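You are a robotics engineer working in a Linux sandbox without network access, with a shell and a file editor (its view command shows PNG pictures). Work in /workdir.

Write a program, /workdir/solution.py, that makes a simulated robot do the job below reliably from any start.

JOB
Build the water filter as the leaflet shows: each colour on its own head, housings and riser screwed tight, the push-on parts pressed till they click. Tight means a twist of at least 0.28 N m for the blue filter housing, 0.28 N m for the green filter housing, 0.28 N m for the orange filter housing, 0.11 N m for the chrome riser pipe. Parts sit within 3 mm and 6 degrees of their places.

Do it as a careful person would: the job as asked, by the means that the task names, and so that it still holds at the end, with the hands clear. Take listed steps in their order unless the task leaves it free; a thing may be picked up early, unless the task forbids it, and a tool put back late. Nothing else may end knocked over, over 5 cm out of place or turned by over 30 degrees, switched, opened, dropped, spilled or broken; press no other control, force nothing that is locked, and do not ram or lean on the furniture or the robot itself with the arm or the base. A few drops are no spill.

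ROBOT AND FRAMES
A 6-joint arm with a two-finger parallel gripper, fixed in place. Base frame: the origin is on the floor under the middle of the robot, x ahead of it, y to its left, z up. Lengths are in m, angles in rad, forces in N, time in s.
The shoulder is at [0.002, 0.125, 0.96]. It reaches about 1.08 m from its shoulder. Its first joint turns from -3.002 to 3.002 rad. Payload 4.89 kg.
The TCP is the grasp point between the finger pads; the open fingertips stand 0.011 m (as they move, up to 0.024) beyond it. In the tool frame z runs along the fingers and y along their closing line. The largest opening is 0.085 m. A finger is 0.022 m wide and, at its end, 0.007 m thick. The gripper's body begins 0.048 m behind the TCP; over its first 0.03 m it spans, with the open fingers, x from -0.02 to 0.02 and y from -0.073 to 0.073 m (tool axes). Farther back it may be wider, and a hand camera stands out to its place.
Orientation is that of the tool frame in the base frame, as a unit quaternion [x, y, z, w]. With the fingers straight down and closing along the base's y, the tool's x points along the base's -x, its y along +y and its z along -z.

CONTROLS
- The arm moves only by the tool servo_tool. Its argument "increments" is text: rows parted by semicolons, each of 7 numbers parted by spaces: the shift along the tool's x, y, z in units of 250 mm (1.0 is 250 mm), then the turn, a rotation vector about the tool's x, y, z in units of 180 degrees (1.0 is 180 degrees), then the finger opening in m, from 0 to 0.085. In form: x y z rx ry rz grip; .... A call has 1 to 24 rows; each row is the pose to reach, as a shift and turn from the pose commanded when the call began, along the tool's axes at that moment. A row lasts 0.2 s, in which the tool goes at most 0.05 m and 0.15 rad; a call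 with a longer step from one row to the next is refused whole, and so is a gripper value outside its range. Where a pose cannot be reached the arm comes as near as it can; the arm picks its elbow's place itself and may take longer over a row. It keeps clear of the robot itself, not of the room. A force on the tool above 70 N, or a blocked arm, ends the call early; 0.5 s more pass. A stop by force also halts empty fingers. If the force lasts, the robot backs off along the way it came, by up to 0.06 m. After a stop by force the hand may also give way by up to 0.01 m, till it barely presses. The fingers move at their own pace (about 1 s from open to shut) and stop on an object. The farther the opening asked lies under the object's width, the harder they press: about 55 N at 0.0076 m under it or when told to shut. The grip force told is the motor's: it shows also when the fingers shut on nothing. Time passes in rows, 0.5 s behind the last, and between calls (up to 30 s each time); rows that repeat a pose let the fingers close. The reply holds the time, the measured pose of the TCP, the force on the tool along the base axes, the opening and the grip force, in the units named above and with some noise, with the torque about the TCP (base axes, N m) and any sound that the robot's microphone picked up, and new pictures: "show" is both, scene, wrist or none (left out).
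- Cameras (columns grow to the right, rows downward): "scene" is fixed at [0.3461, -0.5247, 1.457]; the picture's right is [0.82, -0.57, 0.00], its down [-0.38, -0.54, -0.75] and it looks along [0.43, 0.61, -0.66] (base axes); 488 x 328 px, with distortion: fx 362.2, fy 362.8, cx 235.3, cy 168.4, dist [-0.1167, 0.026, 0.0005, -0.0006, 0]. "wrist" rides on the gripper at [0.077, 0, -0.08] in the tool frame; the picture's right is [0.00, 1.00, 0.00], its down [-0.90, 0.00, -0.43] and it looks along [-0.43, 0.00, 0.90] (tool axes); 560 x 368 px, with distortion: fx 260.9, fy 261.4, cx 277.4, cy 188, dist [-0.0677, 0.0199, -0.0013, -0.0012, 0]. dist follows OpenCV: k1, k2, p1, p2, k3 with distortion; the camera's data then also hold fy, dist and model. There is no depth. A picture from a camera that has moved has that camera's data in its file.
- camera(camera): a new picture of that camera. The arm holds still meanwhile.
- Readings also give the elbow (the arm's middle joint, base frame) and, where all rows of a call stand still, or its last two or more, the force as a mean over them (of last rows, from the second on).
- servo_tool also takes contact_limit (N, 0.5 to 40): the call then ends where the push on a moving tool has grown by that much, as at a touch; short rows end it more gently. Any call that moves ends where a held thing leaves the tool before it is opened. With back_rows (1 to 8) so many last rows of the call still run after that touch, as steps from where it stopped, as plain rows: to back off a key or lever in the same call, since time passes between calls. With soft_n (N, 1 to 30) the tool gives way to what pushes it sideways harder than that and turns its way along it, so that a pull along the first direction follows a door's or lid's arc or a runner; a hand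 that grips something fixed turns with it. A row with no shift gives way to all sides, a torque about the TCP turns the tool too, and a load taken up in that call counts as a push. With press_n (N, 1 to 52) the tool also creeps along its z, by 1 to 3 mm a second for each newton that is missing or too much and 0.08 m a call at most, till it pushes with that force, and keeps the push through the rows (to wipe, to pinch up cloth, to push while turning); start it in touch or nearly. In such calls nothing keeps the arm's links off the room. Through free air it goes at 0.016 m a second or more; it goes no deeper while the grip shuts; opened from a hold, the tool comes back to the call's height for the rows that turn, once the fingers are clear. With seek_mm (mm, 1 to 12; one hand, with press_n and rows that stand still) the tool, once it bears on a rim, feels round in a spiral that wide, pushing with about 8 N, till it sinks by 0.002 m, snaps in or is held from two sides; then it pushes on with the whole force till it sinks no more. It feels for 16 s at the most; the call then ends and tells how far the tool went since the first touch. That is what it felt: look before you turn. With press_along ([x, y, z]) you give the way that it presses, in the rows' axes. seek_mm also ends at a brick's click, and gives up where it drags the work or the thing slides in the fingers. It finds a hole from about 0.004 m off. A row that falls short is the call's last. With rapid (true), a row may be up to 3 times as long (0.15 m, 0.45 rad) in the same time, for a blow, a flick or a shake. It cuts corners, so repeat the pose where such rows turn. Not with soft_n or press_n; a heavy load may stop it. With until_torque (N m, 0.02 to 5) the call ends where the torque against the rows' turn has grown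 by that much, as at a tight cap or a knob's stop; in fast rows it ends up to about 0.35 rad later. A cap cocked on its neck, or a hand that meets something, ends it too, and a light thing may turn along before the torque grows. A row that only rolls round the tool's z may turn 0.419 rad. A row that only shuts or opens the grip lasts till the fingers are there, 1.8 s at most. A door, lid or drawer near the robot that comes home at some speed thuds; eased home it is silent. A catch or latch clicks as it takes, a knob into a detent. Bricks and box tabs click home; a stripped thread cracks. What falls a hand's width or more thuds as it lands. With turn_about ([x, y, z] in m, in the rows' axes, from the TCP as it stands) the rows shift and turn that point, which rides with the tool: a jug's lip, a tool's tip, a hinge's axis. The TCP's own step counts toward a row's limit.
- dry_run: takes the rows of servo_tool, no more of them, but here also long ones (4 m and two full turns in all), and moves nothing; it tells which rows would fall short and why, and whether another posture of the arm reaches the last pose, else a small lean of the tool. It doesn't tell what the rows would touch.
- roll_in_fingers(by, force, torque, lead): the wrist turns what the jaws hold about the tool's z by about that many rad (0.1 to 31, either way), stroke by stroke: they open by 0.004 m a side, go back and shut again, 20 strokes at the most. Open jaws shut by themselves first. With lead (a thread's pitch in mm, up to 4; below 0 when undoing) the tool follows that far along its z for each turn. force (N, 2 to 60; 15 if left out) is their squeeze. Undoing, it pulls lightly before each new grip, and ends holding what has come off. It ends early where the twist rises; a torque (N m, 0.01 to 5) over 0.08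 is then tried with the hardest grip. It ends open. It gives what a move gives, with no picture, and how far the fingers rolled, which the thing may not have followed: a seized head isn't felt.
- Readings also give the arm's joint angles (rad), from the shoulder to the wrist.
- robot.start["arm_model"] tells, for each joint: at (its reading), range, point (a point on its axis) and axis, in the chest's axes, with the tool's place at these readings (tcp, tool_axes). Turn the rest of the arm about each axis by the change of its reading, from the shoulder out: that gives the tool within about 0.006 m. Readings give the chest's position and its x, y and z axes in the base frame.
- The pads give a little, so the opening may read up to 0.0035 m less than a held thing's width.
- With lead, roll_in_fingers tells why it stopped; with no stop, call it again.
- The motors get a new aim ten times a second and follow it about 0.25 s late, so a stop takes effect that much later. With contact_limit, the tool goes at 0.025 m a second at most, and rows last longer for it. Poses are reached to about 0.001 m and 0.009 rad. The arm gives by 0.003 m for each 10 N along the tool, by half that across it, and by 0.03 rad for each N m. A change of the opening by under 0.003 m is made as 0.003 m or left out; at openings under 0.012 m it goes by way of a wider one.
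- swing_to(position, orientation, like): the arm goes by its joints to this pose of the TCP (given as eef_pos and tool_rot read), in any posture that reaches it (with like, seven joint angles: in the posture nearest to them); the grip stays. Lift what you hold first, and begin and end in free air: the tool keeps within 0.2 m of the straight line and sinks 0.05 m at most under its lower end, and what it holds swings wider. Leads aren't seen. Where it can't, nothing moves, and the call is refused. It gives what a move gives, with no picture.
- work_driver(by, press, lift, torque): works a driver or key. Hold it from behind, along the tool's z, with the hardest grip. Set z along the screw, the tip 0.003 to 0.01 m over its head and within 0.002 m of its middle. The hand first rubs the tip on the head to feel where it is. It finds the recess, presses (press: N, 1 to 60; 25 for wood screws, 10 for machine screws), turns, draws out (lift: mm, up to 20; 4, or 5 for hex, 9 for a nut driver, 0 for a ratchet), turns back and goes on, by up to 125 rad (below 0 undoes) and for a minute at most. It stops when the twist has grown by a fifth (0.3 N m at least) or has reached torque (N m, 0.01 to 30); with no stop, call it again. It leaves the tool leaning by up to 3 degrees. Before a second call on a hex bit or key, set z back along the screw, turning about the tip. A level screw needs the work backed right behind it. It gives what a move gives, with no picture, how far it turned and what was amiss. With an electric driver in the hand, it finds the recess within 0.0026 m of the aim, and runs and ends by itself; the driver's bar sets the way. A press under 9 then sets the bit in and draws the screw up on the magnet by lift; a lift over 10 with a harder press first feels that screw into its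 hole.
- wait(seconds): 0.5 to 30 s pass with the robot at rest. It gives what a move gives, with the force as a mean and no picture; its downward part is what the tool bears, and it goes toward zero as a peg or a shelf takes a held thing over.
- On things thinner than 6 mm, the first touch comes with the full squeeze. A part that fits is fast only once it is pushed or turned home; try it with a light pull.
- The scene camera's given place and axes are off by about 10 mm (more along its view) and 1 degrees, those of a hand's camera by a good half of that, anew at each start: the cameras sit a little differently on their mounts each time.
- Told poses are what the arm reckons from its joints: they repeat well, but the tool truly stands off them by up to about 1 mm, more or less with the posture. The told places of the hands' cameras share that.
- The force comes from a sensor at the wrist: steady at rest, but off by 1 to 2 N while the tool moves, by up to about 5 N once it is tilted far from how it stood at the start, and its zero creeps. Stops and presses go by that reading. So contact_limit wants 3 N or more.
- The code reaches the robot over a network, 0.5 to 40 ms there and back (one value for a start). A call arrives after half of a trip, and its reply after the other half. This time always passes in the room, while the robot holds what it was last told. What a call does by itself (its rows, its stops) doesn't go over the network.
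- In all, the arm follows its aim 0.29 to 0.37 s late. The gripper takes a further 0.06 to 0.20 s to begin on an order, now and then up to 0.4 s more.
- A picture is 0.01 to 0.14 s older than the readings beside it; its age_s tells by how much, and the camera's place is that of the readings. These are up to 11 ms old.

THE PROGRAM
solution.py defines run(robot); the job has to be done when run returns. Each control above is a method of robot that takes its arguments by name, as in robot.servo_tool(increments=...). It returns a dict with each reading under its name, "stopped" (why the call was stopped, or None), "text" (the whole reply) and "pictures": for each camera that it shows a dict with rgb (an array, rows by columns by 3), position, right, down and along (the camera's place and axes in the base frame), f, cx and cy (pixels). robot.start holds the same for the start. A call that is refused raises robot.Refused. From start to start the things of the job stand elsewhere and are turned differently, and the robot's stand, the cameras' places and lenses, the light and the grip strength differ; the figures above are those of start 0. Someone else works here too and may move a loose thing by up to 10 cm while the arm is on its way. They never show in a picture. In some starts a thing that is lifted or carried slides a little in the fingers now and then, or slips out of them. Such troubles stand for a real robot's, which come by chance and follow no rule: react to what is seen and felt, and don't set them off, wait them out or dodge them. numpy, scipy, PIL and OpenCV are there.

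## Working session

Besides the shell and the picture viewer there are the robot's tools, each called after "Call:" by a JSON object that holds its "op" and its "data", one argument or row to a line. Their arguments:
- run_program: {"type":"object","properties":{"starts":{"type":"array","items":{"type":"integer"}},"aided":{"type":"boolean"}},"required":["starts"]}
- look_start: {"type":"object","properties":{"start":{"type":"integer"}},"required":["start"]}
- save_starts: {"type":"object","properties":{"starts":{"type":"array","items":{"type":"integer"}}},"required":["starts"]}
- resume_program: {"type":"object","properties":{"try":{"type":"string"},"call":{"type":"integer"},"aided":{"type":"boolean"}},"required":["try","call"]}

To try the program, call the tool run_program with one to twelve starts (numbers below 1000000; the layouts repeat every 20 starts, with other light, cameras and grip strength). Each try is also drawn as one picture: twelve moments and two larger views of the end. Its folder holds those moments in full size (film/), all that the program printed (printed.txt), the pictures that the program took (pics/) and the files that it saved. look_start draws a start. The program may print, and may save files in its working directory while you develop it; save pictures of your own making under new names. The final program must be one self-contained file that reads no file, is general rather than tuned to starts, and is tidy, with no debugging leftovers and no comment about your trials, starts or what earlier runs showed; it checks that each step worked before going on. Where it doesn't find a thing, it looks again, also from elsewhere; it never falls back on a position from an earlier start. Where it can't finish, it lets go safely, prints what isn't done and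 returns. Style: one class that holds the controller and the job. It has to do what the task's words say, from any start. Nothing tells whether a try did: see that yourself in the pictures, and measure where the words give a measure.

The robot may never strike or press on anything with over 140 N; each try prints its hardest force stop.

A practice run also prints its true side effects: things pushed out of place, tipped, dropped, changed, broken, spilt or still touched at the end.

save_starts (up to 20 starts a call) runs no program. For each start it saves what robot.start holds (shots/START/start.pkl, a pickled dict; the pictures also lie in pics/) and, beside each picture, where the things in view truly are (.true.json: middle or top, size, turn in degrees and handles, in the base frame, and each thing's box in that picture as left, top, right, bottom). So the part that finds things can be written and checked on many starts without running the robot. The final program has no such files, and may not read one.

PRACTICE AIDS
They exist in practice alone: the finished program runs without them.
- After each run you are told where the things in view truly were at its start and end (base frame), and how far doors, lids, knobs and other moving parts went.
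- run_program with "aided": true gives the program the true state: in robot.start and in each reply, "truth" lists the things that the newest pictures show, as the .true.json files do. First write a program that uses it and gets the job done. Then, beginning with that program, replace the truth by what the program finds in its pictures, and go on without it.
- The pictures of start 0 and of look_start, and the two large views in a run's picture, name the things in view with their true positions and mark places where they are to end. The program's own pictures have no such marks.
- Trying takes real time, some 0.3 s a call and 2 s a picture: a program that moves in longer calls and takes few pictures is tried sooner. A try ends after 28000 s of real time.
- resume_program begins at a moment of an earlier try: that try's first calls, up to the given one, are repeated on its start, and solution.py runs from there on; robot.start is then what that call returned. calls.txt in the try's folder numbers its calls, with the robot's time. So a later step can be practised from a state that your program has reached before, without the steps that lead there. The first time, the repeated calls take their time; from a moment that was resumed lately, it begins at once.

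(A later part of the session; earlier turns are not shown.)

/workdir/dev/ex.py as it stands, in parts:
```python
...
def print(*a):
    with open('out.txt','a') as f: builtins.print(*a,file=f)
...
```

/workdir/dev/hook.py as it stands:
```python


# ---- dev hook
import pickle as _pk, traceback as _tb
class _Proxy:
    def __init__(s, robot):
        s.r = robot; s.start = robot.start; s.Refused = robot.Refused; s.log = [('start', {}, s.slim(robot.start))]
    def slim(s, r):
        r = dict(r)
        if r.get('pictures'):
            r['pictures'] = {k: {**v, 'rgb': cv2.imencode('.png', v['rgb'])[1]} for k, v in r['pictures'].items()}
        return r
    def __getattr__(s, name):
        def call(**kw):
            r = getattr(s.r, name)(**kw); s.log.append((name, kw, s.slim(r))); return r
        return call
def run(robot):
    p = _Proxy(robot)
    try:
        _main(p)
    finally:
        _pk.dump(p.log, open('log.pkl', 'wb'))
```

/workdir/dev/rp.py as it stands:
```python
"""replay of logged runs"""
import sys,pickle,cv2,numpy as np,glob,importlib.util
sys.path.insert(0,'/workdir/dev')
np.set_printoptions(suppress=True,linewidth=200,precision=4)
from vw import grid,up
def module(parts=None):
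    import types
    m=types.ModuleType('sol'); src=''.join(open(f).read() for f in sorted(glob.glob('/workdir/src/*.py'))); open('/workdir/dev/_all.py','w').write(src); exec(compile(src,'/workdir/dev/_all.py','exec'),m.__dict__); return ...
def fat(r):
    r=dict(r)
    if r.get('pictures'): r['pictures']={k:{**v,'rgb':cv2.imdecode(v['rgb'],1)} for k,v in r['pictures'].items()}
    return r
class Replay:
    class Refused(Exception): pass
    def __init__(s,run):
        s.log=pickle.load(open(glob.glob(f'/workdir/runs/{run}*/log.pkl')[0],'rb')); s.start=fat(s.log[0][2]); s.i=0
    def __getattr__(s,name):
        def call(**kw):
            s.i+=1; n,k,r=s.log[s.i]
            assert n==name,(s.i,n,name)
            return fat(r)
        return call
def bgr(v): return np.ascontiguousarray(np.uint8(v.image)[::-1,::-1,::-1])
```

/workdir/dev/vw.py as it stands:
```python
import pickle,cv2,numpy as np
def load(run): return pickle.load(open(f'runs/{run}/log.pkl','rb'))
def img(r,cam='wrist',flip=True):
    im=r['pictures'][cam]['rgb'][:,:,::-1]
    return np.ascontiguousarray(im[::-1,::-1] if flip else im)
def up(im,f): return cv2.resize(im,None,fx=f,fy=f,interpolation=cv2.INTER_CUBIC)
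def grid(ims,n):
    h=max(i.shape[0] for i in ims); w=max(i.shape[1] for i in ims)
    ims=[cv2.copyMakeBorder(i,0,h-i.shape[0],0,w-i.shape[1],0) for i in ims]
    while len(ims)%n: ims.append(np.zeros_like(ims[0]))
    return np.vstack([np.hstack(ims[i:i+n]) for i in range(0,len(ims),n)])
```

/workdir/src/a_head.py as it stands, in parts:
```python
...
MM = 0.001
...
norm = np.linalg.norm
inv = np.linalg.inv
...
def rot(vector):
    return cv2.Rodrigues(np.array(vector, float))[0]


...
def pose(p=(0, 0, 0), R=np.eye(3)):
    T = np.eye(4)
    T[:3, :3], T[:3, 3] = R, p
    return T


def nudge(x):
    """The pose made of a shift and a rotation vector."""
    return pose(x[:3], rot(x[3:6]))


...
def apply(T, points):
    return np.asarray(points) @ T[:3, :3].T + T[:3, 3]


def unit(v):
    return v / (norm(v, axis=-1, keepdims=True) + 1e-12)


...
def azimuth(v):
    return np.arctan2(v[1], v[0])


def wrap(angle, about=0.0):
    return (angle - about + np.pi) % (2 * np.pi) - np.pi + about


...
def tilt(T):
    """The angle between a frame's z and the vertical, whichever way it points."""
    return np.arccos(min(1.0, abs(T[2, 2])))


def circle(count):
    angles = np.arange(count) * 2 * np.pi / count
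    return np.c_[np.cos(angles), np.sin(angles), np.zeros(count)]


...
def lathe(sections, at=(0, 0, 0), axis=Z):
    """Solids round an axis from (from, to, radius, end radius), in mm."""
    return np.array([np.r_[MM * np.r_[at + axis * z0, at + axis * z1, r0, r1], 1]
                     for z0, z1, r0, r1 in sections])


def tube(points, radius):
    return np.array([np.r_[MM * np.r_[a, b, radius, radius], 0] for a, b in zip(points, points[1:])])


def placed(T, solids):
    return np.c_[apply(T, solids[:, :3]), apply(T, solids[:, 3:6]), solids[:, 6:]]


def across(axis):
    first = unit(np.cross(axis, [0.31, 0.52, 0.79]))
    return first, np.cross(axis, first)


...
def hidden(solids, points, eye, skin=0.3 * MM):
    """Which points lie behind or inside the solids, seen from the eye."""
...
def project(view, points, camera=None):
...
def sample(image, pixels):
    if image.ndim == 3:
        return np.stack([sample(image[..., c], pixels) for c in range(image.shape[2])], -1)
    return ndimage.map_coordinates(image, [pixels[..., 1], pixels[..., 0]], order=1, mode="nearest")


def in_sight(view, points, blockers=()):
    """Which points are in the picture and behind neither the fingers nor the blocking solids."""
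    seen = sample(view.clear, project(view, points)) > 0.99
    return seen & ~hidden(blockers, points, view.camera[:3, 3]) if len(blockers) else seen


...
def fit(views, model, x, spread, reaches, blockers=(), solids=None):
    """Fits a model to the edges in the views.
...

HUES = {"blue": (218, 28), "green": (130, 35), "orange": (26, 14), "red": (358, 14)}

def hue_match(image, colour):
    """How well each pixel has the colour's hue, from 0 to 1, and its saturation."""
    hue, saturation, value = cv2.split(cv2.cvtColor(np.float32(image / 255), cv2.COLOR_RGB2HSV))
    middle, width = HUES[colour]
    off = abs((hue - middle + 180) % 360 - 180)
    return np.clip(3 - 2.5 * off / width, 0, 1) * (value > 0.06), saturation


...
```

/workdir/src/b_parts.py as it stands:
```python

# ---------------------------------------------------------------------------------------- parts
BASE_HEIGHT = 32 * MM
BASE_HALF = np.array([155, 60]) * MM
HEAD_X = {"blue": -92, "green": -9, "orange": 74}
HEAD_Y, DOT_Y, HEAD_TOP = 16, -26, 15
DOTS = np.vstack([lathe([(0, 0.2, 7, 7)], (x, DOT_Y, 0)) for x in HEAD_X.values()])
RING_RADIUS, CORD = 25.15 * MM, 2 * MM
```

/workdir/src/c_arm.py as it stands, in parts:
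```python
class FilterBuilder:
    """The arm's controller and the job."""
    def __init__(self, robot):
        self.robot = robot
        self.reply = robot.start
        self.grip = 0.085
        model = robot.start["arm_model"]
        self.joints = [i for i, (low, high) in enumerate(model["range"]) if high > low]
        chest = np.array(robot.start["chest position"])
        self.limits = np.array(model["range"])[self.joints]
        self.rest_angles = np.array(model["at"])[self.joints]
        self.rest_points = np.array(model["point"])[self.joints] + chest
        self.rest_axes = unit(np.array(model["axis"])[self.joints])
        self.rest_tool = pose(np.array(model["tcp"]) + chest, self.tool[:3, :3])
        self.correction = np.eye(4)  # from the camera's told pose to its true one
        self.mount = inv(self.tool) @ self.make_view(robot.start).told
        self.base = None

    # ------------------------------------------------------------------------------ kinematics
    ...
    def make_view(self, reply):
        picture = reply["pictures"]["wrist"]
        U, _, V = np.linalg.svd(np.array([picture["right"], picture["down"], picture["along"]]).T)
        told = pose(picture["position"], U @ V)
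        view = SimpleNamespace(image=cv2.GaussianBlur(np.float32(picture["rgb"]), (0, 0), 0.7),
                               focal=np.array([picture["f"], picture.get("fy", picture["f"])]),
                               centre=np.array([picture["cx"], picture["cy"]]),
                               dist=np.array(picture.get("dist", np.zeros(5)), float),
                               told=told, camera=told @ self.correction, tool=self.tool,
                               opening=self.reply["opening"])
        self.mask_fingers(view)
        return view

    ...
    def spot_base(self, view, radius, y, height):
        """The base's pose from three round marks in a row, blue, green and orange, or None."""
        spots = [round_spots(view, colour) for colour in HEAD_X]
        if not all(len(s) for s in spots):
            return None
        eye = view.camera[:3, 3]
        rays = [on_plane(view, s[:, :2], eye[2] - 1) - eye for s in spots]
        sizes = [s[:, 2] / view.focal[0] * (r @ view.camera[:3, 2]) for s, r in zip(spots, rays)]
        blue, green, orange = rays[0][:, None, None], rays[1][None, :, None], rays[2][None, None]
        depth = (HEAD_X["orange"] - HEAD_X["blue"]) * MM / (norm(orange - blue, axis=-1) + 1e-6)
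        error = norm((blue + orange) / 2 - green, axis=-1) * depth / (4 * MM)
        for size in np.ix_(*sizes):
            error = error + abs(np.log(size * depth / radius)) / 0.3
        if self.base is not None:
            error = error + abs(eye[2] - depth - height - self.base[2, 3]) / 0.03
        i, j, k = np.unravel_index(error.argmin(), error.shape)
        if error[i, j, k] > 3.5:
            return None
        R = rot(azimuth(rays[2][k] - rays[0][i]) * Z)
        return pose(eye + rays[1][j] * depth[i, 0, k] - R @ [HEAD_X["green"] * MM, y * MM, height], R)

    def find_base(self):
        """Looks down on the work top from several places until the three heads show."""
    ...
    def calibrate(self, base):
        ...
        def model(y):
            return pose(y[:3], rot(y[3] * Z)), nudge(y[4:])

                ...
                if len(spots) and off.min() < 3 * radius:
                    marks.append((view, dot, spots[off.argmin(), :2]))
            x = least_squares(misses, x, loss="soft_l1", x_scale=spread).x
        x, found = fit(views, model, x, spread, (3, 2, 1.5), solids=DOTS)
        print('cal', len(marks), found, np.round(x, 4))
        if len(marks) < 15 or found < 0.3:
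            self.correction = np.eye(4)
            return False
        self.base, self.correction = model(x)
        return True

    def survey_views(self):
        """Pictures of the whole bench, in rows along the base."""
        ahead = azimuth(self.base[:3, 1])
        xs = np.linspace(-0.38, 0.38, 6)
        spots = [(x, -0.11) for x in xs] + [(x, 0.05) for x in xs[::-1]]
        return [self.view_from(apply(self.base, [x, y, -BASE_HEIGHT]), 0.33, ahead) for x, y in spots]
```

```bash
cd /workdir
mkdir -p dev/sv; python3 - <<'E'
import sys; sys.path.insert(0,'dev')
from rp import *
S=module(); S.print=lambda *a:None
for s in range(20):
    r=Replay(f'02[345]_start{s}/../02[345]_start{s}' if 0 else glob.glob(f'runs/02[345]_start{s}')[0][5:]+'/'); b=S.FilterBuilder(r); b.find_base(); i0=r.i; V=b.survey_views()
    tr=[]
    for n,k,x in r.log:
        for t in x.get('truth') or []:
            if not any(u['name']==t['name'] and np.linalg.norm(np.array(u['centre'])-t['centre'])<.005 for u in tr): tr.append(t)
    pickle.dump(dict(replies=[{**r.log[i-1][2],**r.log[i][2]} for i in range(i0+1,len(r.log)) if r.log[i][0]=='camera'],start=r.log[0][2],base=b.base,corr=b.correction,truth=tr),open(f'dev/sv/{s}.pkl','wb'))
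    loc=lambda n:[(np.round(1000*S.apply(S.inv(b.base),t['centre'])[:2]).astype(int).tolist(),round(t['yaw']-np.degrees(S.azimuth(b.base[:3,0])))) for t in tr if n in t['name']]
    print(s,len(tr),loc('leaflet'),loc('grey housing tray'),loc('beige'),[t['name'] for t in tr if not any(k in t['name'] for k in('filter','ring','cartr','cap','chrome','elbow','knob','tray'))])
E
cat >> dev/rp.py <<'E'
def survey(S,s):
    import types
    d=pickle.load(open(f'/workdir/dev/sv/{s}.pkl','rb')); b=S.FilterBuilder(types.SimpleNamespace(start=fat(d['start']))); b.base=d['base']; b.correction=d['corr']; V=[]
    for r in d['replies']: b.reply=r; V.append(b.make_view(fat(r)))
    return b,V,d['truth']
E
python3 - <<'E'
import sys; sys.path.insert(0,'/workdir/dev')
from rp import *
S=module(); ims=[]
for s in range(20):
    b,V,tr=survey(S,s); ims.append(bgr(V[6])[70:330,110:430]) if 0 else None
    c=[t for t in tr if 'beige' in t['name']][0]['centre']
    g=np.mgrid[.17:-.17:-.0011,-.17:.17:.0011]; P=np.stack([c[0]+g[0],c[1]-g[1],0*g[0]+.745],-1)
    v=V[7]; ims.append(cv2.remap(np.uint8(v.image[...,::-1]),np.float32(S.project(v,P)),None,cv2.INTER_LINEAR))
cv2.imwrite('/workdir/v/a.png',grid(ims,5))
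E
```

```text
Traceback (most recent call last):
  File "<stdin>", line 5, in <module>
  File "/workdir/dev/rp.py", line 16, in __init__
    s.log=pickle.load(open(glob.glob(f'/workdir/runs/{run}*/log.pkl')[0],'rb')); s.start=fat(s.log[0][2]); s.i=0
                           ~~~~~~~~~~~~~~~~~~~~~~~~~~~~~~~~~~~~~~~~~~^^^
IndexError: list index out of range
Traceback (most recent call last):
  File "<stdin>", line 5, in <module>
  File "/workdir/dev/rp.py", line 26, in survey
    d=pickle.load(open(f'/workdir/dev/sv/{s}.pkl','rb')); b=S.FilterBuilder(types.SimpleNamespace(start=fat(d['start']))); b.base=d['base']; b.correction=d['corr']; V=[]
                  ~~~~^^^^^^^^^^^^^^^^^^^^^^^^^^^^^^^^^
FileNotFoundError: [Errno 2] No such file or directory: '/workdir/dev/sv/0.pkl'
```

View /workdir/v/a.png

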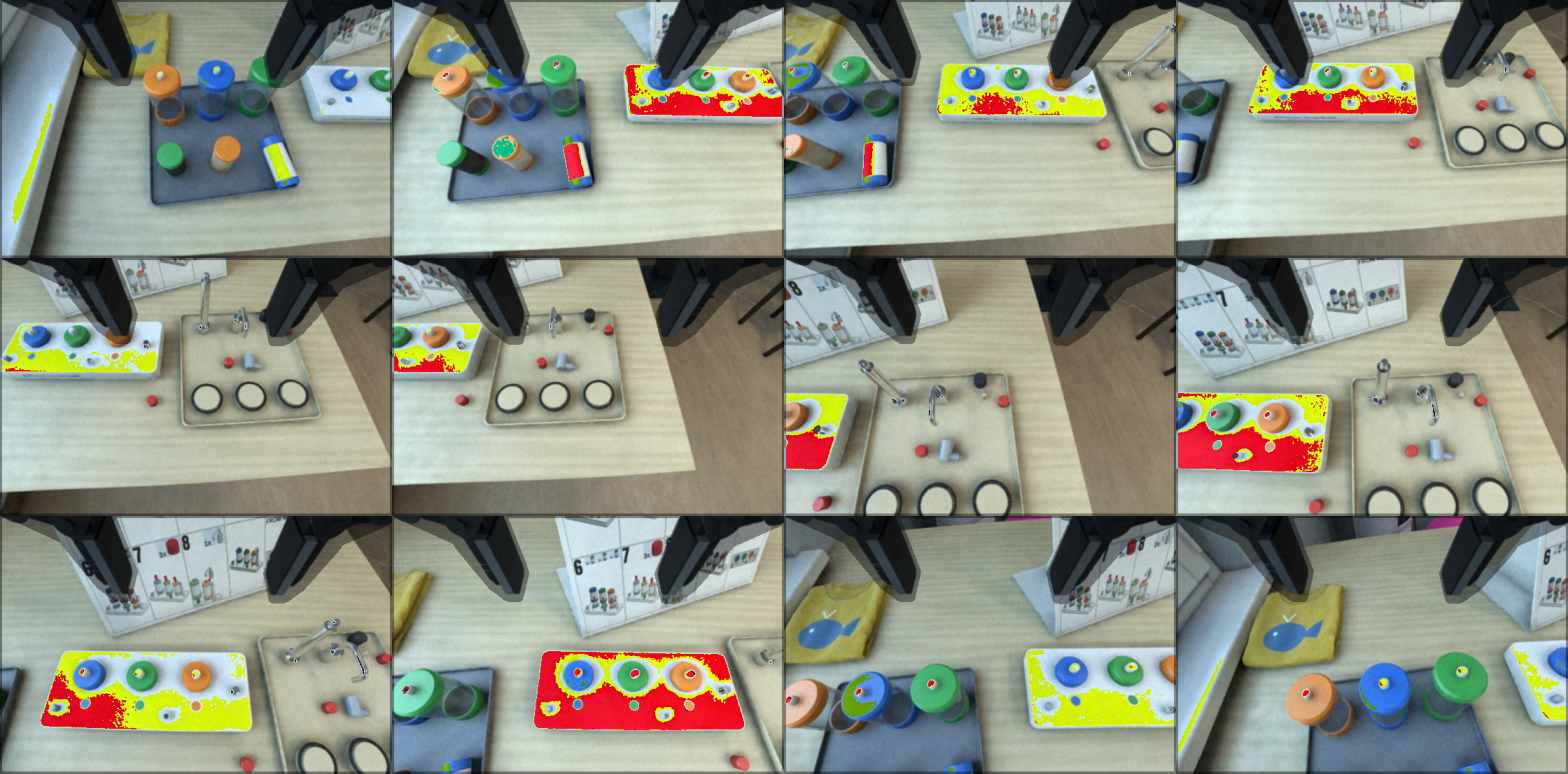

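```bash
cd /workdir; sed -i "s#glob.glob(f'/workdir/runs/{run}\*/log.pkl')\[0\]#glob.glob(f'/workdir/runs/{run}/log.pkl')[0]#" dev/rp.py; python3 - <<'E'
import sys; sys.path.insert(0,'dev')
from rp import *
S=module(); S.print=lambda *a:None
for s in range(20):
    r=Replay(f'02[345]_start{s}'); b=S.FilterBuilder(r); b.find_base(); i0=r.i; V=b.survey_views()
    tr=[]
    for n,k,x in r.log:
        for t in x.get('truth') or []:
            if not any(u['name']==t['name'] and np.linalg.norm(np.array(u['centre'])-t['centre'])<.005 for u in tr): tr.append(t)
    pickle.dump(dict(replies=[{**r.log[i-1][2],**r.log[i][2]} for i in range(i0+1,len(r.log)) if r.log[i][0]=='camera'],start=r.log[0][2],base=b.base,corr=b.correction,truth=tr),open(f'dev/sv/{s}.pkl','wb'))
    loc=lambda n:[(np.round(1000*S.apply(S.inv(b.base),t['centre'])[:2]).astype(int).tolist(),round(t['yaw']-np.degrees(S.azimuth(b.base[:3,0])))) for t in tr if n in t['name']]
    print(s,len(tr),loc('leaflet'),loc('grey housing tray'),loc('beige'),[t['name'] for t in tr if not any(k in t['name'] for k in('filter','ring','cartr','cap','chrome','elbow','knob','tray'))])
ims=[]
for s in range(20):
    b,V,tr=survey(S,s)
    c=[t for t in tr if 'beige' in t['name']][0]['centre']
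    g=np.mgrid[.17:-.17:-.0011,-.17:.17:.0011]; P=np.stack([c[0]+g[0],c[1]-g[1],0*g[0]+.745],-1)
    v=V[7]; ims.append(cv2.remap(np.uint8(v.image[...,::-1]),np.float32(S.project(v,P)),None,cv2.INTER_LINEAR))
cv2.imwrite('/workdir/v/a.png',grid(ims,5))
E
```

```text
0 16 [] [] [] []
1 16 [] [] [] []
2 16 [] [] [] []
3 16 [] [] [] []
4 16 [] [] [] []
5 16 [] [] [] []
6 17 [] [] [] []
7 16 [] [] [] []
8 16 [] [] [] []
9 16 [] [] [] []
10 16 [] [] [] []
11 17 [] [] [] []
12 16 [] [] [] []
13 16 [] [] [] []
14 16 [] [] [] []
15 16 [] [] [] []
16 16 [] [] [] []
17 16 [] [] [] []
18 16 [] [] [] []
19 16 [] [] [] []Traceback (most recent call last):
  File "<stdin>", line 16, in <module>
IndexError: list index out of range
```

```bash
cd /workdir; python3 - <<'E'
import sys; sys.path.insert(0,'dev')
from rp import *
S=module(); ims=[]
for s in range(20):
    b,V,tr=survey(S,s)
    c=np.array([t for t in tr if 'ring' in t['name']][1]['centre'])+[.08,0,0]
    g=np.mgrid[.17:-.17:-.0011,-.17:.17:.0011]; P=np.stack([c[0]+g[0],c[1]-g[1],0*g[0]+.745],-1)
    v=V[7]; ims.append(cv2.remap(np.uint8(v.image[...,::-1]),np.float32(S.project(v,P)),None,cv2.INTER_LINEAR))
cv2.imwrite('/workdir/v/a.png',grid(ims,5))
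E
```

```text
(no output)
```

View /workdir/v/a.png

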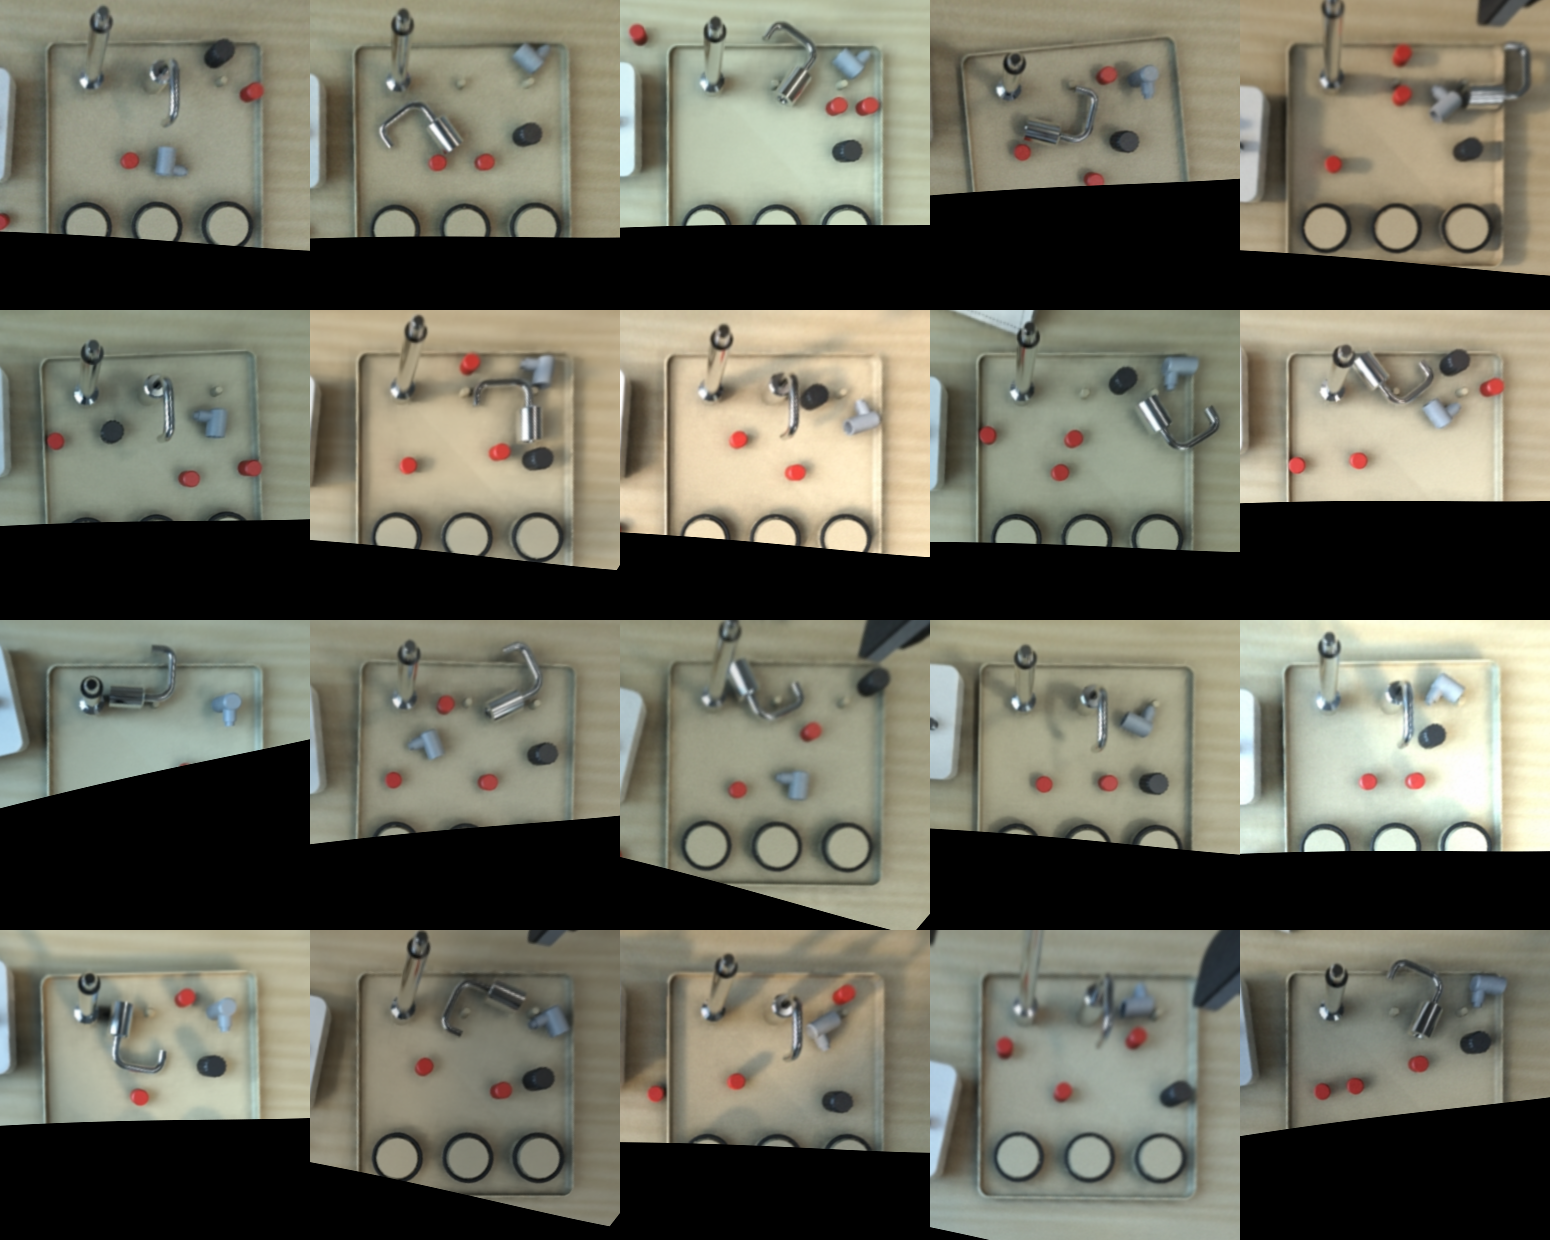

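```bash
cd /workdir; cat > src/b_parts.py <<'E'

def colour_map(view, name):
    """How much each pixel looks like a named surface, from 0 to 1."""
    if name not in view.maps:
        if name in HUES:
            match, saturation = hue_match(view.image / view.white, name)
            view.maps[name] = match * np.clip((saturation - HUES[name][2]) / 0.2, 0, 1)
        else:
            window = int(0.04 * view.focal[0] / max(view.camera[2, 3] - view.table, 0.15)) * 2 + 1
            around = np.log(cv2.medianBlur(np.uint8(view.image), window) + np.float32(12))
            change = np.log(view.image + 12) - around
            light = change.mean(2)
            swing_near = cv2.morphologyEx(light, cv2.MORPH_GRADIENT, np.ones((5, 5)))
            view.maps.update(black=np.clip((-light - 0.3) / 0.35, 0, 1),
                             grey=np.clip((change[..., 2] - change[..., 0] - 0.06) / 0.14, 0, 1),
                             chrome=np.clip((swing_near - 0.25) / 0.45, 0, 1),
                             rim=np.clip((swing_near - 0.06) / 0.12, 0, 1))
    return view.maps[name]


def skin_points(solids, spacing):
    """Points all over the solids' flanks and ends."""
    points = []
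    for solid in solids:
        span, radius = solid[3:6] - solid[:3], solid[6:8].max()
        spokes = circle(max(6, int(2 * np.pi * radius / spacing)))[:, :2] @ np.array(across(unit(span)))
        for t in np.linspace(0, 1, int(norm(span) / spacing) + 2):
            r = solid[6] + (solid[7] - solid[6]) * t
            for ring in np.arange(r, 0, -spacing) if t in (0, 1) else (r,):
                points.append(solid[:3] + span * t + spokes * ring)
    return np.vstack(points)


def paint_out(view, solids):
    """A copy of the view in which the solids count as not seen."""
    clear = view.clear.copy()
    for solid in solids:
        hull = cv2.convexHull(np.int32(project(view, skin_points(solid[None], 4 * MM))))
        cv2.fillConvexPoly(clear, hull, 0)
        cv2.polylines(clear, [hull], True, 0, 6)
    return SimpleNamespace(**{**vars(view), "clear": clear})


CELL = 2 * MM


def stencil(layers, margin):
    """What a thing looks like from above: for each group of solids its height and a weight mask.

    The mask is positive on the solids and negative in a band round them.
    """
    clouds = [skin_points(solids, MM) for solids in layers]
    half = int(max(norm(c[:, :2], axis=1).max() for c in clouds) / CELL) + 6
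    masks = np.zeros((len(clouds), 2 * half + 1, 2 * half + 1), bool)
    for mask, cloud in zip(masks, clouds):
        mask[tuple(np.round(cloud[:, 1::-1] / CELL).astype(int).T + half)] = True
    away = np.array([ndimage.distance_transform_edt(~mask) for mask in masks])
    result = []
    for i, cloud in enumerate(clouds):
        band = (away.argmin(0) == i) & (away[i] > margin) & (away[i] <= margin + 2)
        top = cloud[:, 2].max()
        height = top - min(0.3 * np.ptp(cloud[:, 2]), 5 * MM)
        result.append((height, np.float32(masks[i] / masks[i].sum() - band / max(band.sum(), 1)) / len(clouds)))
    return result


# ---------------------------------------------------------------------------------------- parts
BASE_HEIGHT = 32 * MM
BASE_HALF = np.array([155, 60]) * MM
HEAD_X = {"blue": -92, "green": -9, "orange": 74}
HEAD_Y, DOT_Y, HEAD_TOP = 16, -26, 15
DOTS = np.vstack([lathe([(0, 0.2, 7, 7)], (x, DOT_Y, 0)) for x in HEAD_X.values()])
BASE_PEGS = np.vstack([lathe([(0, HEAD_TOP, 23, 23), (HEAD_TOP, 27, 6, 6)], (x, HEAD_Y, 0)) for x in HEAD_X.values()]
                      + [lathe([(0, height, r, r)], at) for at, r, height in
                         (((-133, -34, 0), 5, 10.5), ((33, -41, 0), 4.5, 12), ((132, -4, 0), 6, 13))])
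RING_RADIUS, CORD = 25.15 * MM, 2 * MM
TRAY_FLOOR, TRAY_RIM, POST_TOP = 6 * MM, 14 * MM, 23 * MM
POSTS = np.vstack([lathe([(6, 23, 22.8, 22.8)], (x, -81, 0)) for x in (-76, 0, 76)])
TRAY_PEGS = np.vstack([lathe([(6, 16, 4.5, 4.5)], (x, 79, 0)) for x in (-70, 0, 75)])
TRAY_HALVES = {"fittings": np.array([120, 125]) * MM, "housings": np.array([120, 110]) * MM}
SPOUT_BEND = [(0, 0, 36), (0, 0, 54), (0, -3.7, 63), (0, -12, 66.5), (0, -44, 66.5), (0, -52, 63), (0, -55, 55),
              (0, -55, 42)]
ELBOW = np.vstack([lathe([(0, 28.5, 9.5, 9.5), (28.5, 30, 9.5, 8.5)]),
                   lathe([(0, 20, 6.4, 6.4), (20, 25, 4, 4)], (0, 0, 22.5), -Y)])
SPOUT_BODY = lathe([(0, 34, 12.5, 12.5), (34, 36, 12.5, 10.5)])


def kind(edges, patches, radius, length, bulk=None, **more):
    """A kind of part: the solids whose edges show, those that show its colour, and those it fills."""
    return SimpleNamespace(edges=edges, patches=patches, bulk=edges if bulk is None else bulk,
                           radius=radius * MM, length=length * MM, **more)


KINDS = {
    "knob": kind(lathe([(0, 21, 11.8, 11.8), (21, 22, 11.8, 10.8)]), [lathe([(0, 22, 11.5, 11.5)])], 12, 22),
    "elbow": kind(ELBOW, [ELBOW], 9.5, 30),
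    "ring": kind(None, [tube(circle(24)[np.arange(-1, 24)] * 25.15 + 2 * Z, 1.5)], 27.2, 4,
                 bulk=tube(circle(24)[np.arange(-1, 24)] * 25.15 + 2 * Z, 2)),
    "cartridge": kind(lathe([(0, 14, 17.5, 17.5), (14, 68, 17, 17), (68, 76.5, 17.5, 17.5), (76.5, 78, 17.5, 16)]),
                      [lathe([(0, 14, 17, 17)]), lathe([(68, 78, 17, 17)])], 17.5, 78),
    "riser": kind(lathe([(0, 19, 12.8, 12.8), (19, 22, 12.8, 8), (22, 118, 8, 8), (118, 130, 4.4, 4.4)]),
                  [lathe([(0, 22, 12.8, 12.8)]), lathe([(85, 122, 8, 8)])], 13, 130),
    "housing": kind(lathe([(0, 22, 27.3, 27.3), (92, 102, 26.8, 26.8), (102, 105, 26.8, 24), (105, 113, 4.5, 4.5)]),
                    [lathe([(0, 22, 27, 27)]), lathe([(92, 105, 26.5, 26.5)])], 27.3, 105,
                    bulk=lathe([(0, 105, 27.3, 27.3), (105, 113, 4.5, 4.5)])),
    "cap": kind(lathe([(0, 14, 9, 9), (14, 15, 9, 8)]), [lathe([(0, 15, 8.5, 8.5)])], 9, 15),
    "spout": kind(np.vstack([SPOUT_BODY, tube(SPOUT_BEND, 3.5)]), [SPOUT_BODY, tube(SPOUT_BEND[1:], 4)], 12.5, 36,
                  bulk=np.vstack([SPOUT_BODY, tube(SPOUT_BEND, 5)])),
}
ARMED = ("elbow", "spout")


def stances(name):
    """The ways a part rests on a level floor at the origin, and the turns about the vertical to try."""
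    shape, turns = KINDS[name], np.arange(36) * np.pi / 18
    found = [(np.eye(4), turns if name in ARMED else [0.0])]
    if name != "ring":
        for roll in {"elbow": (0.16, np.pi - 0.16), "spout": (0.07, np.pi - 0.07)}.get(name, (0.0,)):
            R = rot(np.pi / 2 * Y) @ rot((np.pi + roll) * Z)
            found.append((pose([-shape.length / 2, 0, shape.radius], R), turns))
    return found

E
python3 - <<'E'
import re
p='/workdir/src/a_head.py'; s=open(p).read()
s=s.replace('HUES = {"blue": (218, 28), "green": (130, 35), "orange": (26, 14), "red": (358, 14)}','# Hue, its tolerance (degrees) and the least saturation.\nHUES = {"blue": (218, 28, 0.33), "green": (130, 35, 0.2), "orange": (26, 14, 0.38), "red": (358, 14, 0.33)}')
s=s.replace("middle, width = HUES[colour]","middle, width, _ = HUES[colour]")
open(p,'w').write(s)
p='/workdir/src/c_arm.py'; s=open(p).read()
s=s.replace("""        self.mount = inv(self.tool) @ self.make_view(robot.start).told
        self.base = None
""","""        self.white = np.ones(3, np.float32)
        self.base, self.table = None, 0.0
        self.trays = {}
        self.mount = inv(self.tool) @ self.make_view(robot.start).told
""")
s=s.replace("""opening=self.reply["opening"])""","""opening=self.reply["opening"], white=self.white, table=self.table, maps={})""")
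s=s.replace("""        if self.base is not None:
            error""","""        error = error + np.maximum(depth - 0.8, 0) / 0.03
        if self.base is not None:
            error""")
s=s.replace("""        self.base, self.correction = model(x)
        return True""","""        self.base, self.correction = model(x)
        self.table = self.base[2, 3] - BASE_HEIGHT
        bare = apply(self.base, [(u * MM, -0.04, 0) for u in (-105, -70, -50, -30, 0, 60, 90, 120)])
        white = np.median(np.vstack([sample(v.image, project(v, bare)) for v in views]), axis=0)
        self.white = np.float32(white / white.max())
        return True""")
open(p,'w').write(s)
E
cat > src/d_find.py <<'E'

    # ------------------------------------------------------------------------- finding the parts
    def search(self, views, colour, layers, turns, floor, area, margin=1.0, count=3):
        """Slides and turns a thing's look from above over the bench; returns the best (score, pose).

        The views are laid over each other at the height of each layer, where only what truly is
        at that height agrees with itself. area is (middle, half width, half depth) along the base.
        """
        frame = pose([*area[0][:2], floor], self.base[:3, :3])
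        xs, ys = (np.arange(-half, half, CELL, dtype=np.float32) for half in area[1:])
        cells = np.stack([*np.meshgrid(xs, ys), np.zeros((len(ys), len(xs)))], -1)
        scores = np.zeros((len(turns), len(ys), len(xs)), np.float32)
        for height, mask in stencil(layers, margin):
            coarse = apply(frame, cv2.resize(cells, None, fx=0.25, fy=0.25) + height * Z)
            total, weight = 0.0, 0.2
            for view in views:
                pixels = cv2.resize(np.float32(project(view, coarse)), scores.shape[:0:-1])
                seen = cv2.remap(view.clear, pixels, None, cv2.INTER_LINEAR)
                total = total + seen * cv2.remap(colour_map(view, colour), pixels, None, cv2.INTER_LINEAR)
                weight = weight + seen
            middle = (len(mask) // 2,) * 2
            for score, turn in zip(scores, turns):
                turned = cv2.warpAffine(mask, cv2.getRotationMatrix2D(middle, -np.degrees(turn), 1), mask.shape)
                score += cv2.filter2D(total / weight, -1, turned, borderType=cv2.BORDER_CONSTANT)
        found = []
        for _ in range(count):
            k, j, i = np.unravel_index(scores.argmax(), scores.shape)
            found.append((float(scores[k, j, i]), frame @ pose(cells[j, i], rot(turns[k] * Z))))
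            alike = abs(wrap(np.array(turns) - turns[k])) < 0.7
            scores[alike, max(j - 6, 0):j + 7, max(i - 6, 0):i + 7] = -1
        return found

    def settle(self, views, name, T, spread, reaches=(5, 3, 2, 1.5), blockers=()):
        """Fits a part's pose to the views; spread is along and about the part's own axes."""
        middle = pose(KINDS[name].length / 2 * Z)
        x, found = fit(views, lambda y: (T @ middle @ nudge(y) @ inv(middle), self.correction), np.zeros(6),
                       spread, reaches, blockers, KINDS[name].edges)
        return T @ middle @ nudge(x) @ inv(middle), found

    @staticmethod
    def likeness(views, name, colour, T, blockers=()):
        """How much of the part's visible skin has its colour."""
        points = apply(T, skin_points(np.vstack(KINDS[name].patches), 3 * MM))
        own, values = placed(T, KINDS[name].bulk if name != "ring" else KINDS[name].patches[0]), []
        for view in views:
            seen = in_sight(view, points, blockers) & ~hidden(own, points, view.camera[:3, 3], skin=1.2 * MM)
            values += list(sample(colour_map(view, colour), project(view, points[seen])))
        return float(np.sum(values) / max(len(values), 10))

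    @staticmethod
    def best_views(views, point, count):
        """The views that show a point from nearest."""
        shown = [v for v in views if in_sight(v, point + 0.012 * circle(4)).all()]
        return sorted(shown, key=lambda v: norm(v.camera[:3, 3] - point))[:count]

    @staticmethod
    def resting_spread(name, T):
        if tilt(T) < 0.8:
            return [4 * MM, 4 * MM, 3 * MM, 0.004, 0.004, 0.15 if name in ARMED else 1e-4]
        return [4 * MM] * 3 + ([0.1, 0.05, 0.1] if name in ARMED else [0.08, 0.08, 1e-4])

    def candidates(self, views, name, colour, floor, area, blockers=(), count=3):
        """Poses at which the views seem to show such a part, as (score, pose), the best first."""
        rough = []
        for stance, turns in stances(name):
            layers = [placed(stance, patch) for patch in KINDS[name].patches]
            if stance[2, 2] > 0.5 and name in ("cartridge", "housing"):
                layers = layers[-1:]
            hits = self.search(views, colour, layers, turns, floor, area, count=count)
            rough += [(score, T @ stance) for score, T in hits if score > 0.1]
        found = []
        for score, T in rough:
            near = self.best_views(views, apply(T, KINDS[name].length / 2 * Z), 4)
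            T, edges = self.settle(near, name, T, self.resting_spread(name, T), blockers=blockers)
            like = self.likeness(near, name, colour, T, blockers)
            found.append((edges * like * np.sqrt(score), T, (score, edges, like)))
        return sorted(found, key=lambda f: -f[0])

    def find_trays(self, views, area):
        """The two trays, by their rims; the fittings' tray also by its three posts."""
        for name, half in TRAY_HALVES.items():
            corners = (half / MM - 1.5) * np.array([(1, 1), (-1, 1), (-1, -1), (1, -1), (1, 1)])
            layers = [tube(np.c_[corners, np.full(5, 11.0)], 1.5)]
            if name == "fittings":
                layers.append(np.vstack([tube(circle(24)[np.arange(-1, 24)] * 24 + post[3:6] / MM - 3 * Z, 1.5)
                                         for post in POSTS]))
            turns = np.radians(np.arange(0, 360 if name == "fittings" else 180, 2))
            hits = self.search(views, "rim", layers, turns, self.table, area, margin=3.0, count=8)
            hits = [(s, T) for s, T in hits if all(norm(T[:2, 3] - o[:2, 3]) > 0.15
                                                   for n, o in self.trays.items() if n != name)]
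            print('tray', name, [round(s, 2) for s, T in hits])
            if hits and hits[0][0] > 0.2:
                self.trays[name] = hits[0][1]
        if "fittings" in self.trays:
            T = self.trays["fittings"]
            tops = POSTS.copy()
            tops[:, 2] = tops[:, 5] - 0.2 * MM
            x, found = fit(self.best_views(views, apply(T, POSTS[1, 3:6]), 4),
                           lambda y: (T @ pose([y[0], y[1], 0], rot(y[2] * Z)), self.correction),
                           np.zeros(3), (3 * MM, 3 * MM, 0.02), (3, 2, 1.5), solids=tops)
            self.trays["fittings"] = T @ pose([x[0], x[1], 0], rot(x[2] * Z))
E
python3 - <<'E'
p='/workdir/dev/rp.py'; s=open(p).read()
s=s.replace("b.correction=d['corr']; V=[]","b.correction=d['corr']; b.table=b.base[2,3]-.032; b.white=d.get('white',b.white); V=[]")
open(p,'w').write(s)
E
cat > dev/t6.py <<'E'
import sys,time; sys.path.insert(0,'/workdir/dev')
from rp import *
S=module()
NAMES={('cartridge','blue'):'sediment',('cartridge','green'):'carbon',('cartridge','orange'):'mineral',('housing','blue'):'blue f',('housing','green'):'green f',('housing','orange'):'orange f',('cap','red'):'cap',('ring','black'):'sealing',('knob','black'):'knob',('elbow','grey'):'elbow',('riser','chrome'):'riser',('spout','chrome'):'spout'}
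MID={'cartridge':(0,0,.039),'housing':(0,0,.0565),'cap':(0,0,.0075),'ring':(0,0,.002),'knob':(0,0,.011),'elbow':(0,-.0075,.015),'riser':(0,0,.065),'spout':(0,-.0235,.036)}
def err(tr,b,name,colour,T):
    off=np.r_[b.base[:2,3]-tr[0]['centre'][:2],0]
    c=[t for t in tr if NAMES[name,colour] in t['name']]
    if not c: return -1
    return min(np.linalg.norm(S.apply(T,MID[name])-off-t['centre'])*1000+50*(abs(t['tilt']-np.degrees(S.tilt(T)))>30) for t in c)
if __name__=='__main__':
  for s in map(int,sys.argv[1:]):
    b,V,tr=survey(S,s); area=(b.base[:3,3],.56,.27); t0=time.time()
    b.find_trays(V,area); print(s,{k:(np.round(T[:2,3],3),round(np.degrees(S.azimuth(T[:3,0])),1)) for k,T in b.trays.items()},round(time.time()-t0,1))
    for (name,colour) in NAMES:
        t0=time.time(); C=b.candidates(V,name,colour,b.table+.004,area,count=4 if name in('cap','ring') else 3)
        print('  ',name,colour,'%.0fs'%(time.time()-t0),' | '.join('%.2f (%.2f %.2f %.2f) e%.0f'%(c[0],*c[2],err(tr,b,name,colour,c[1])) for c in C[:4]))
E
python3 - <<'E'
import sys; sys.path.insert(0,'/workdir/dev')
from rp import *
S=module(); S.print=lambda *a:None
for s in range(20):
    d=pickle.load(open(f'/workdir/dev/sv/{s}.pkl','rb'))
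    r=Replay(f'02[345]_start{s}'); b=S.FilterBuilder(r); b.correction=d['corr']; B=d['base']; W=[]
    bare=S.apply(B,[(u*.001,-.04,0) for u in (-105,-70,-50,-30,0,60,90,120)])
    cams=[i for i,l in enumerate(r.log) if l[0]=='camera'][-21:-12]
    for i in cams: b.reply=r.log[i-1][2]; v=b.make_view(fat(r.log[i][2])); W.append(S.sample(v.image,S.project(v,bare)))
    w=np.median(np.vstack(W),axis=0); d['white']=np.float32(w/w.max()); pickle.dump(d,open(f'/workdir/dev/sv/{s}.pkl','wb')); print(s,w.round(),end='; ')
E
python3 dev/t6.py 1 4
```

```text
0 [180. 205. 223.]; 1 [180. 200. 209.]; 2 [194. 221. 230.]; 3 [165. 179. 187.]; 4 [216. 220. 219.]; 5 [159. 192. 209.]; 6 [226. 230. 229.]; 7 [253. 253. 253.]; 8 [210. 235. 244.]; 9 [239. 247. 251.]; 10 [175. 215. 240.]; 11 [177. 200. 212.]; 12 [181. 201. 209.]; 13 [176. 195. 201.]; 14 [222. 254. 254.]; 15 [180. 214. 236.]; 16 [178. 189. 197.]; 17 [195. 200. 203.]; 18 [165. 193. 214.]; 19 [155. 179. 200.]; tray fittings [0.48, 0.29, 0.27, 0.25, 0.25, 0.24, 0.21, 0.18]
tray housings [0.37, 0.27]
1 {'fittings': (array([ 0.656, -0.155]), np.float64(-89.3)), 'housings': (array([0.638, 0.483]), np.float64(-82.1))} 3.6
   cartridge blue 1s 0.26 (0.44 0.80 0.50) e1 | 0.19 (0.44 0.51 0.57) e3 | 0.05 (0.25 0.15 0.64) e311 | 0.04 (0.22 0.14 0.63) e301
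   cartridge green 1s 0.38 (0.72 0.55 0.81) e1 | 0.06 (0.24 0.24 0.49) e8 | 0.03 (0.27 0.12 0.54) e8 | 0.02 (0.24 0.26 0.12) e446
   cartridge orange 1s 0.38 (0.71 0.67 0.68) e1 | 0.02 (0.24 0.19 0.24) e468 | 0.02 (0.24 0.31 0.15) e451 | 0.02 (0.29 0.09 0.42) e153
   housing blue 1s 0.41 (0.67 0.64 0.80) e1 | 0.06 (0.30 0.16 0.66) e6 | 0.02 (0.29 0.07 0.44) e19 | 0.00 (0.18 0.09 0.11) e285
   housing green 1s 0.39 (0.65 0.60 0.81) e0 | 0.03 (0.31 0.12 0.51) e13 | 0.01 (0.37 0.08 0.24) e184 | 0.01 (0.21 0.14 0.18) e224
   housing orange 1s 0.31 (0.46 0.69 0.65) e1 | 0.04 (0.18 0.19 0.49) e308 | 0.04 (0.18 0.19 0.48) e309 | 0.02 (0.32 0.11 0.34) e16
   cap red 1s 0.54 (0.80 0.81 0.74) e2 | 0.53 (0.76 0.78 0.78) e1 | 0.38 (0.57 0.76 0.66) e1 | 0.33 (0.75 0.53 0.73) e51
   ring black 1s 0.40 (0.22 0.98 0.88) e1 | 0.39 (0.22 1.00 0.84) e2 | 0.36 (0.18 0.97 0.87) e2 | 0.02 (0.16 0.14 0.32) e645
   knob black 1s 0.45 (0.65 0.68 0.82) e-1 | 0.21 (0.62 0.38 0.72) e-1 | 0.19 (0.62 0.31 0.75) e-1 | 0.16 (0.62 0.28 0.73) e-1
   elbow grey 1s 0.19 (0.61 0.34 0.72) e17 | 0.18 (0.60 0.36 0.66) e16 | 0.18 (0.73 0.33 0.64) e4 | 0.18 (0.62 0.35 0.66) e12
   riser chrome 1s 0.18 (0.56 0.60 0.40) e0 | 0.07 (0.42 0.31 0.33) e339 | 0.06 (0.38 0.20 0.49) e199 | 0.04 (0.39 0.22 0.29) e396
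   spout chrome 2s 0.18 (0.39 0.51 0.57) e2 | 0.09 (0.29 0.33 0.49) e115 | 0.08 (0.31 0.32 0.45) e468 | 0.05 (0.27 0.20 0.50) e148
tray fittings [0.48, 0.31, 0.26, 0.25, 0.25, 0.24, 0.24, 0.19]
tray housings [0.37, 0.32]
4 {'fittings': (array([ 0.66, -0.26]), np.float64(-90.1)), 'housings': (array([0.659, 0.396]), np.float64(-94.1))} 3.5
   cartridge blue 1s 0.32 (0.53 0.62 0.71) e1 | 0.21 (0.52 0.49 0.59) e4 | 0.05 (0.27 0.15 0.65) e161 | 0.03 (0.39 0.13 0.38) e13
   cartridge green 1s 0.33 (0.67 0.48 0.84) e2 | 0.05 (0.32 0.15 0.61) e7 | 0.04 (0.24 0.13 0.58) e10 | 0.02 (0.24 0.13 0.32) e493
   cartridge orange 1s 0.38 (0.78 0.58 0.74) e1 | 0.05 (0.25 0.17 0.64) e131 | 0.04 (0.30 0.11 0.63) e163 | 0.02 (0.25 0.10 0.46) e501
   housing blue 1s 0.37 (0.64 0.55 0.83) e1 | 0.03 (0.38 0.12 0.37) e177 | 0.03 (0.32 0.09 0.52) e17 | 0.01 (0.24 0.10 0.29) e227
   housing green 1s 0.30 (0.65 0.47 0.80) e2 | 0.02 (0.31 0.09 0.45) e21 | 0.02 (0.43 0.10 0.27) e195 | 0.01 (0.24 0.14 0.20) e233
   housing orange 1s 0.30 (0.55 0.58 0.69) e1 | 0.10 (0.33 0.25 0.67) e7 | 0.01 (0.35 0.10 0.25) e142 | 0.01 (0.19 0.11 0.29) e139
   cap red 1s 0.47 (0.76 0.68 0.80) e1 | 0.43 (0.70 0.63 0.81) e1 | 0.38 (0.74 0.53 0.82) e51 | 0.37 (0.62 0.62 0.75) e1
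   ring black 1s 0.34 (0.14 1.00 0.89) e3 | 0.31 (0.14 0.98 0.84) e3 | 0.31 (0.14 0.99 0.84) e3 | 0.01 (0.15 0.10 0.29) e683
   knob black 1s 0.37 (0.66 0.58 0.78) e-1 | 0.18 (0.65 0.30 0.74) e-1 | 0.17 (0.65 0.29 0.71) e-1 | 0.12 (0.65 0.21 0.73) e-1
   elbow grey 1s 0.32 (0.57 0.49 0.86) e2 | 0.21 (0.61 0.34 0.80) e93 | 0.20 (0.62 0.33 0.77) e96 | 0.18 (0.52 0.32 0.76) e3
   riser chrome 1s 0.13 (0.47 0.54 0.36) e2 | 0.04 (0.38 0.15 0.47) e207 | 0.02 (0.37 0.10 0.36) e228 | 0.02 (0.38 0.19 0.18) e303
   spout chrome 2s 0.06 (0.26 0.22 0.52) e181 | 0.06 (0.27 0.20 0.53) e194 | 0.05 (0.27 0.20 0.48) e163 | 0.04 (0.27 0.20 0.40) e177
```

```bash
cd /workdir; python3 - <<'E'
import sys; sys.path.insert(0,'dev')
from rp import *
S=module(); ims=[]
for s in (4,1,7,17,19):
    b,V,tr=survey(S,s)
    c=np.array([t for t in tr if 'spout' in t['name']][0]['centre']); v=b.best_views(V,c,1)[0]; u=S.project(v,c).astype(int)
    around=np.log(cv2.medianBlur(np.uint8(v.image),63)+np.float32(12)); ch=np.log(v.image+12)-around; light=ch.mean(2); bl=ch[...,2]-ch[...,0]
    fg=np.clip((np.hypot(light,3*bl)-.15)/.3,0,1)
    cut=lambda m:up(np.ascontiguousarray(np.pad(m,((70,70),(70,70),(0,0)))[u[1]+10:u[1]+130,u[0]+10:u[0]+130]),2.2)
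    g=lambda m:cut(np.uint8(np.dstack([m]*3)*255))
    ims+=[cut(np.uint8(v.image[...,::-1])),g(S.colour_map(v,'chrome')),g(S.colour_map(v,'grey')),g(fg)]
cv2.imwrite('/workdir/v/a.png',grid([ims[i*4+j] for j in range(4) for i in range(5)],5))
E
```

```text
(no output)
```

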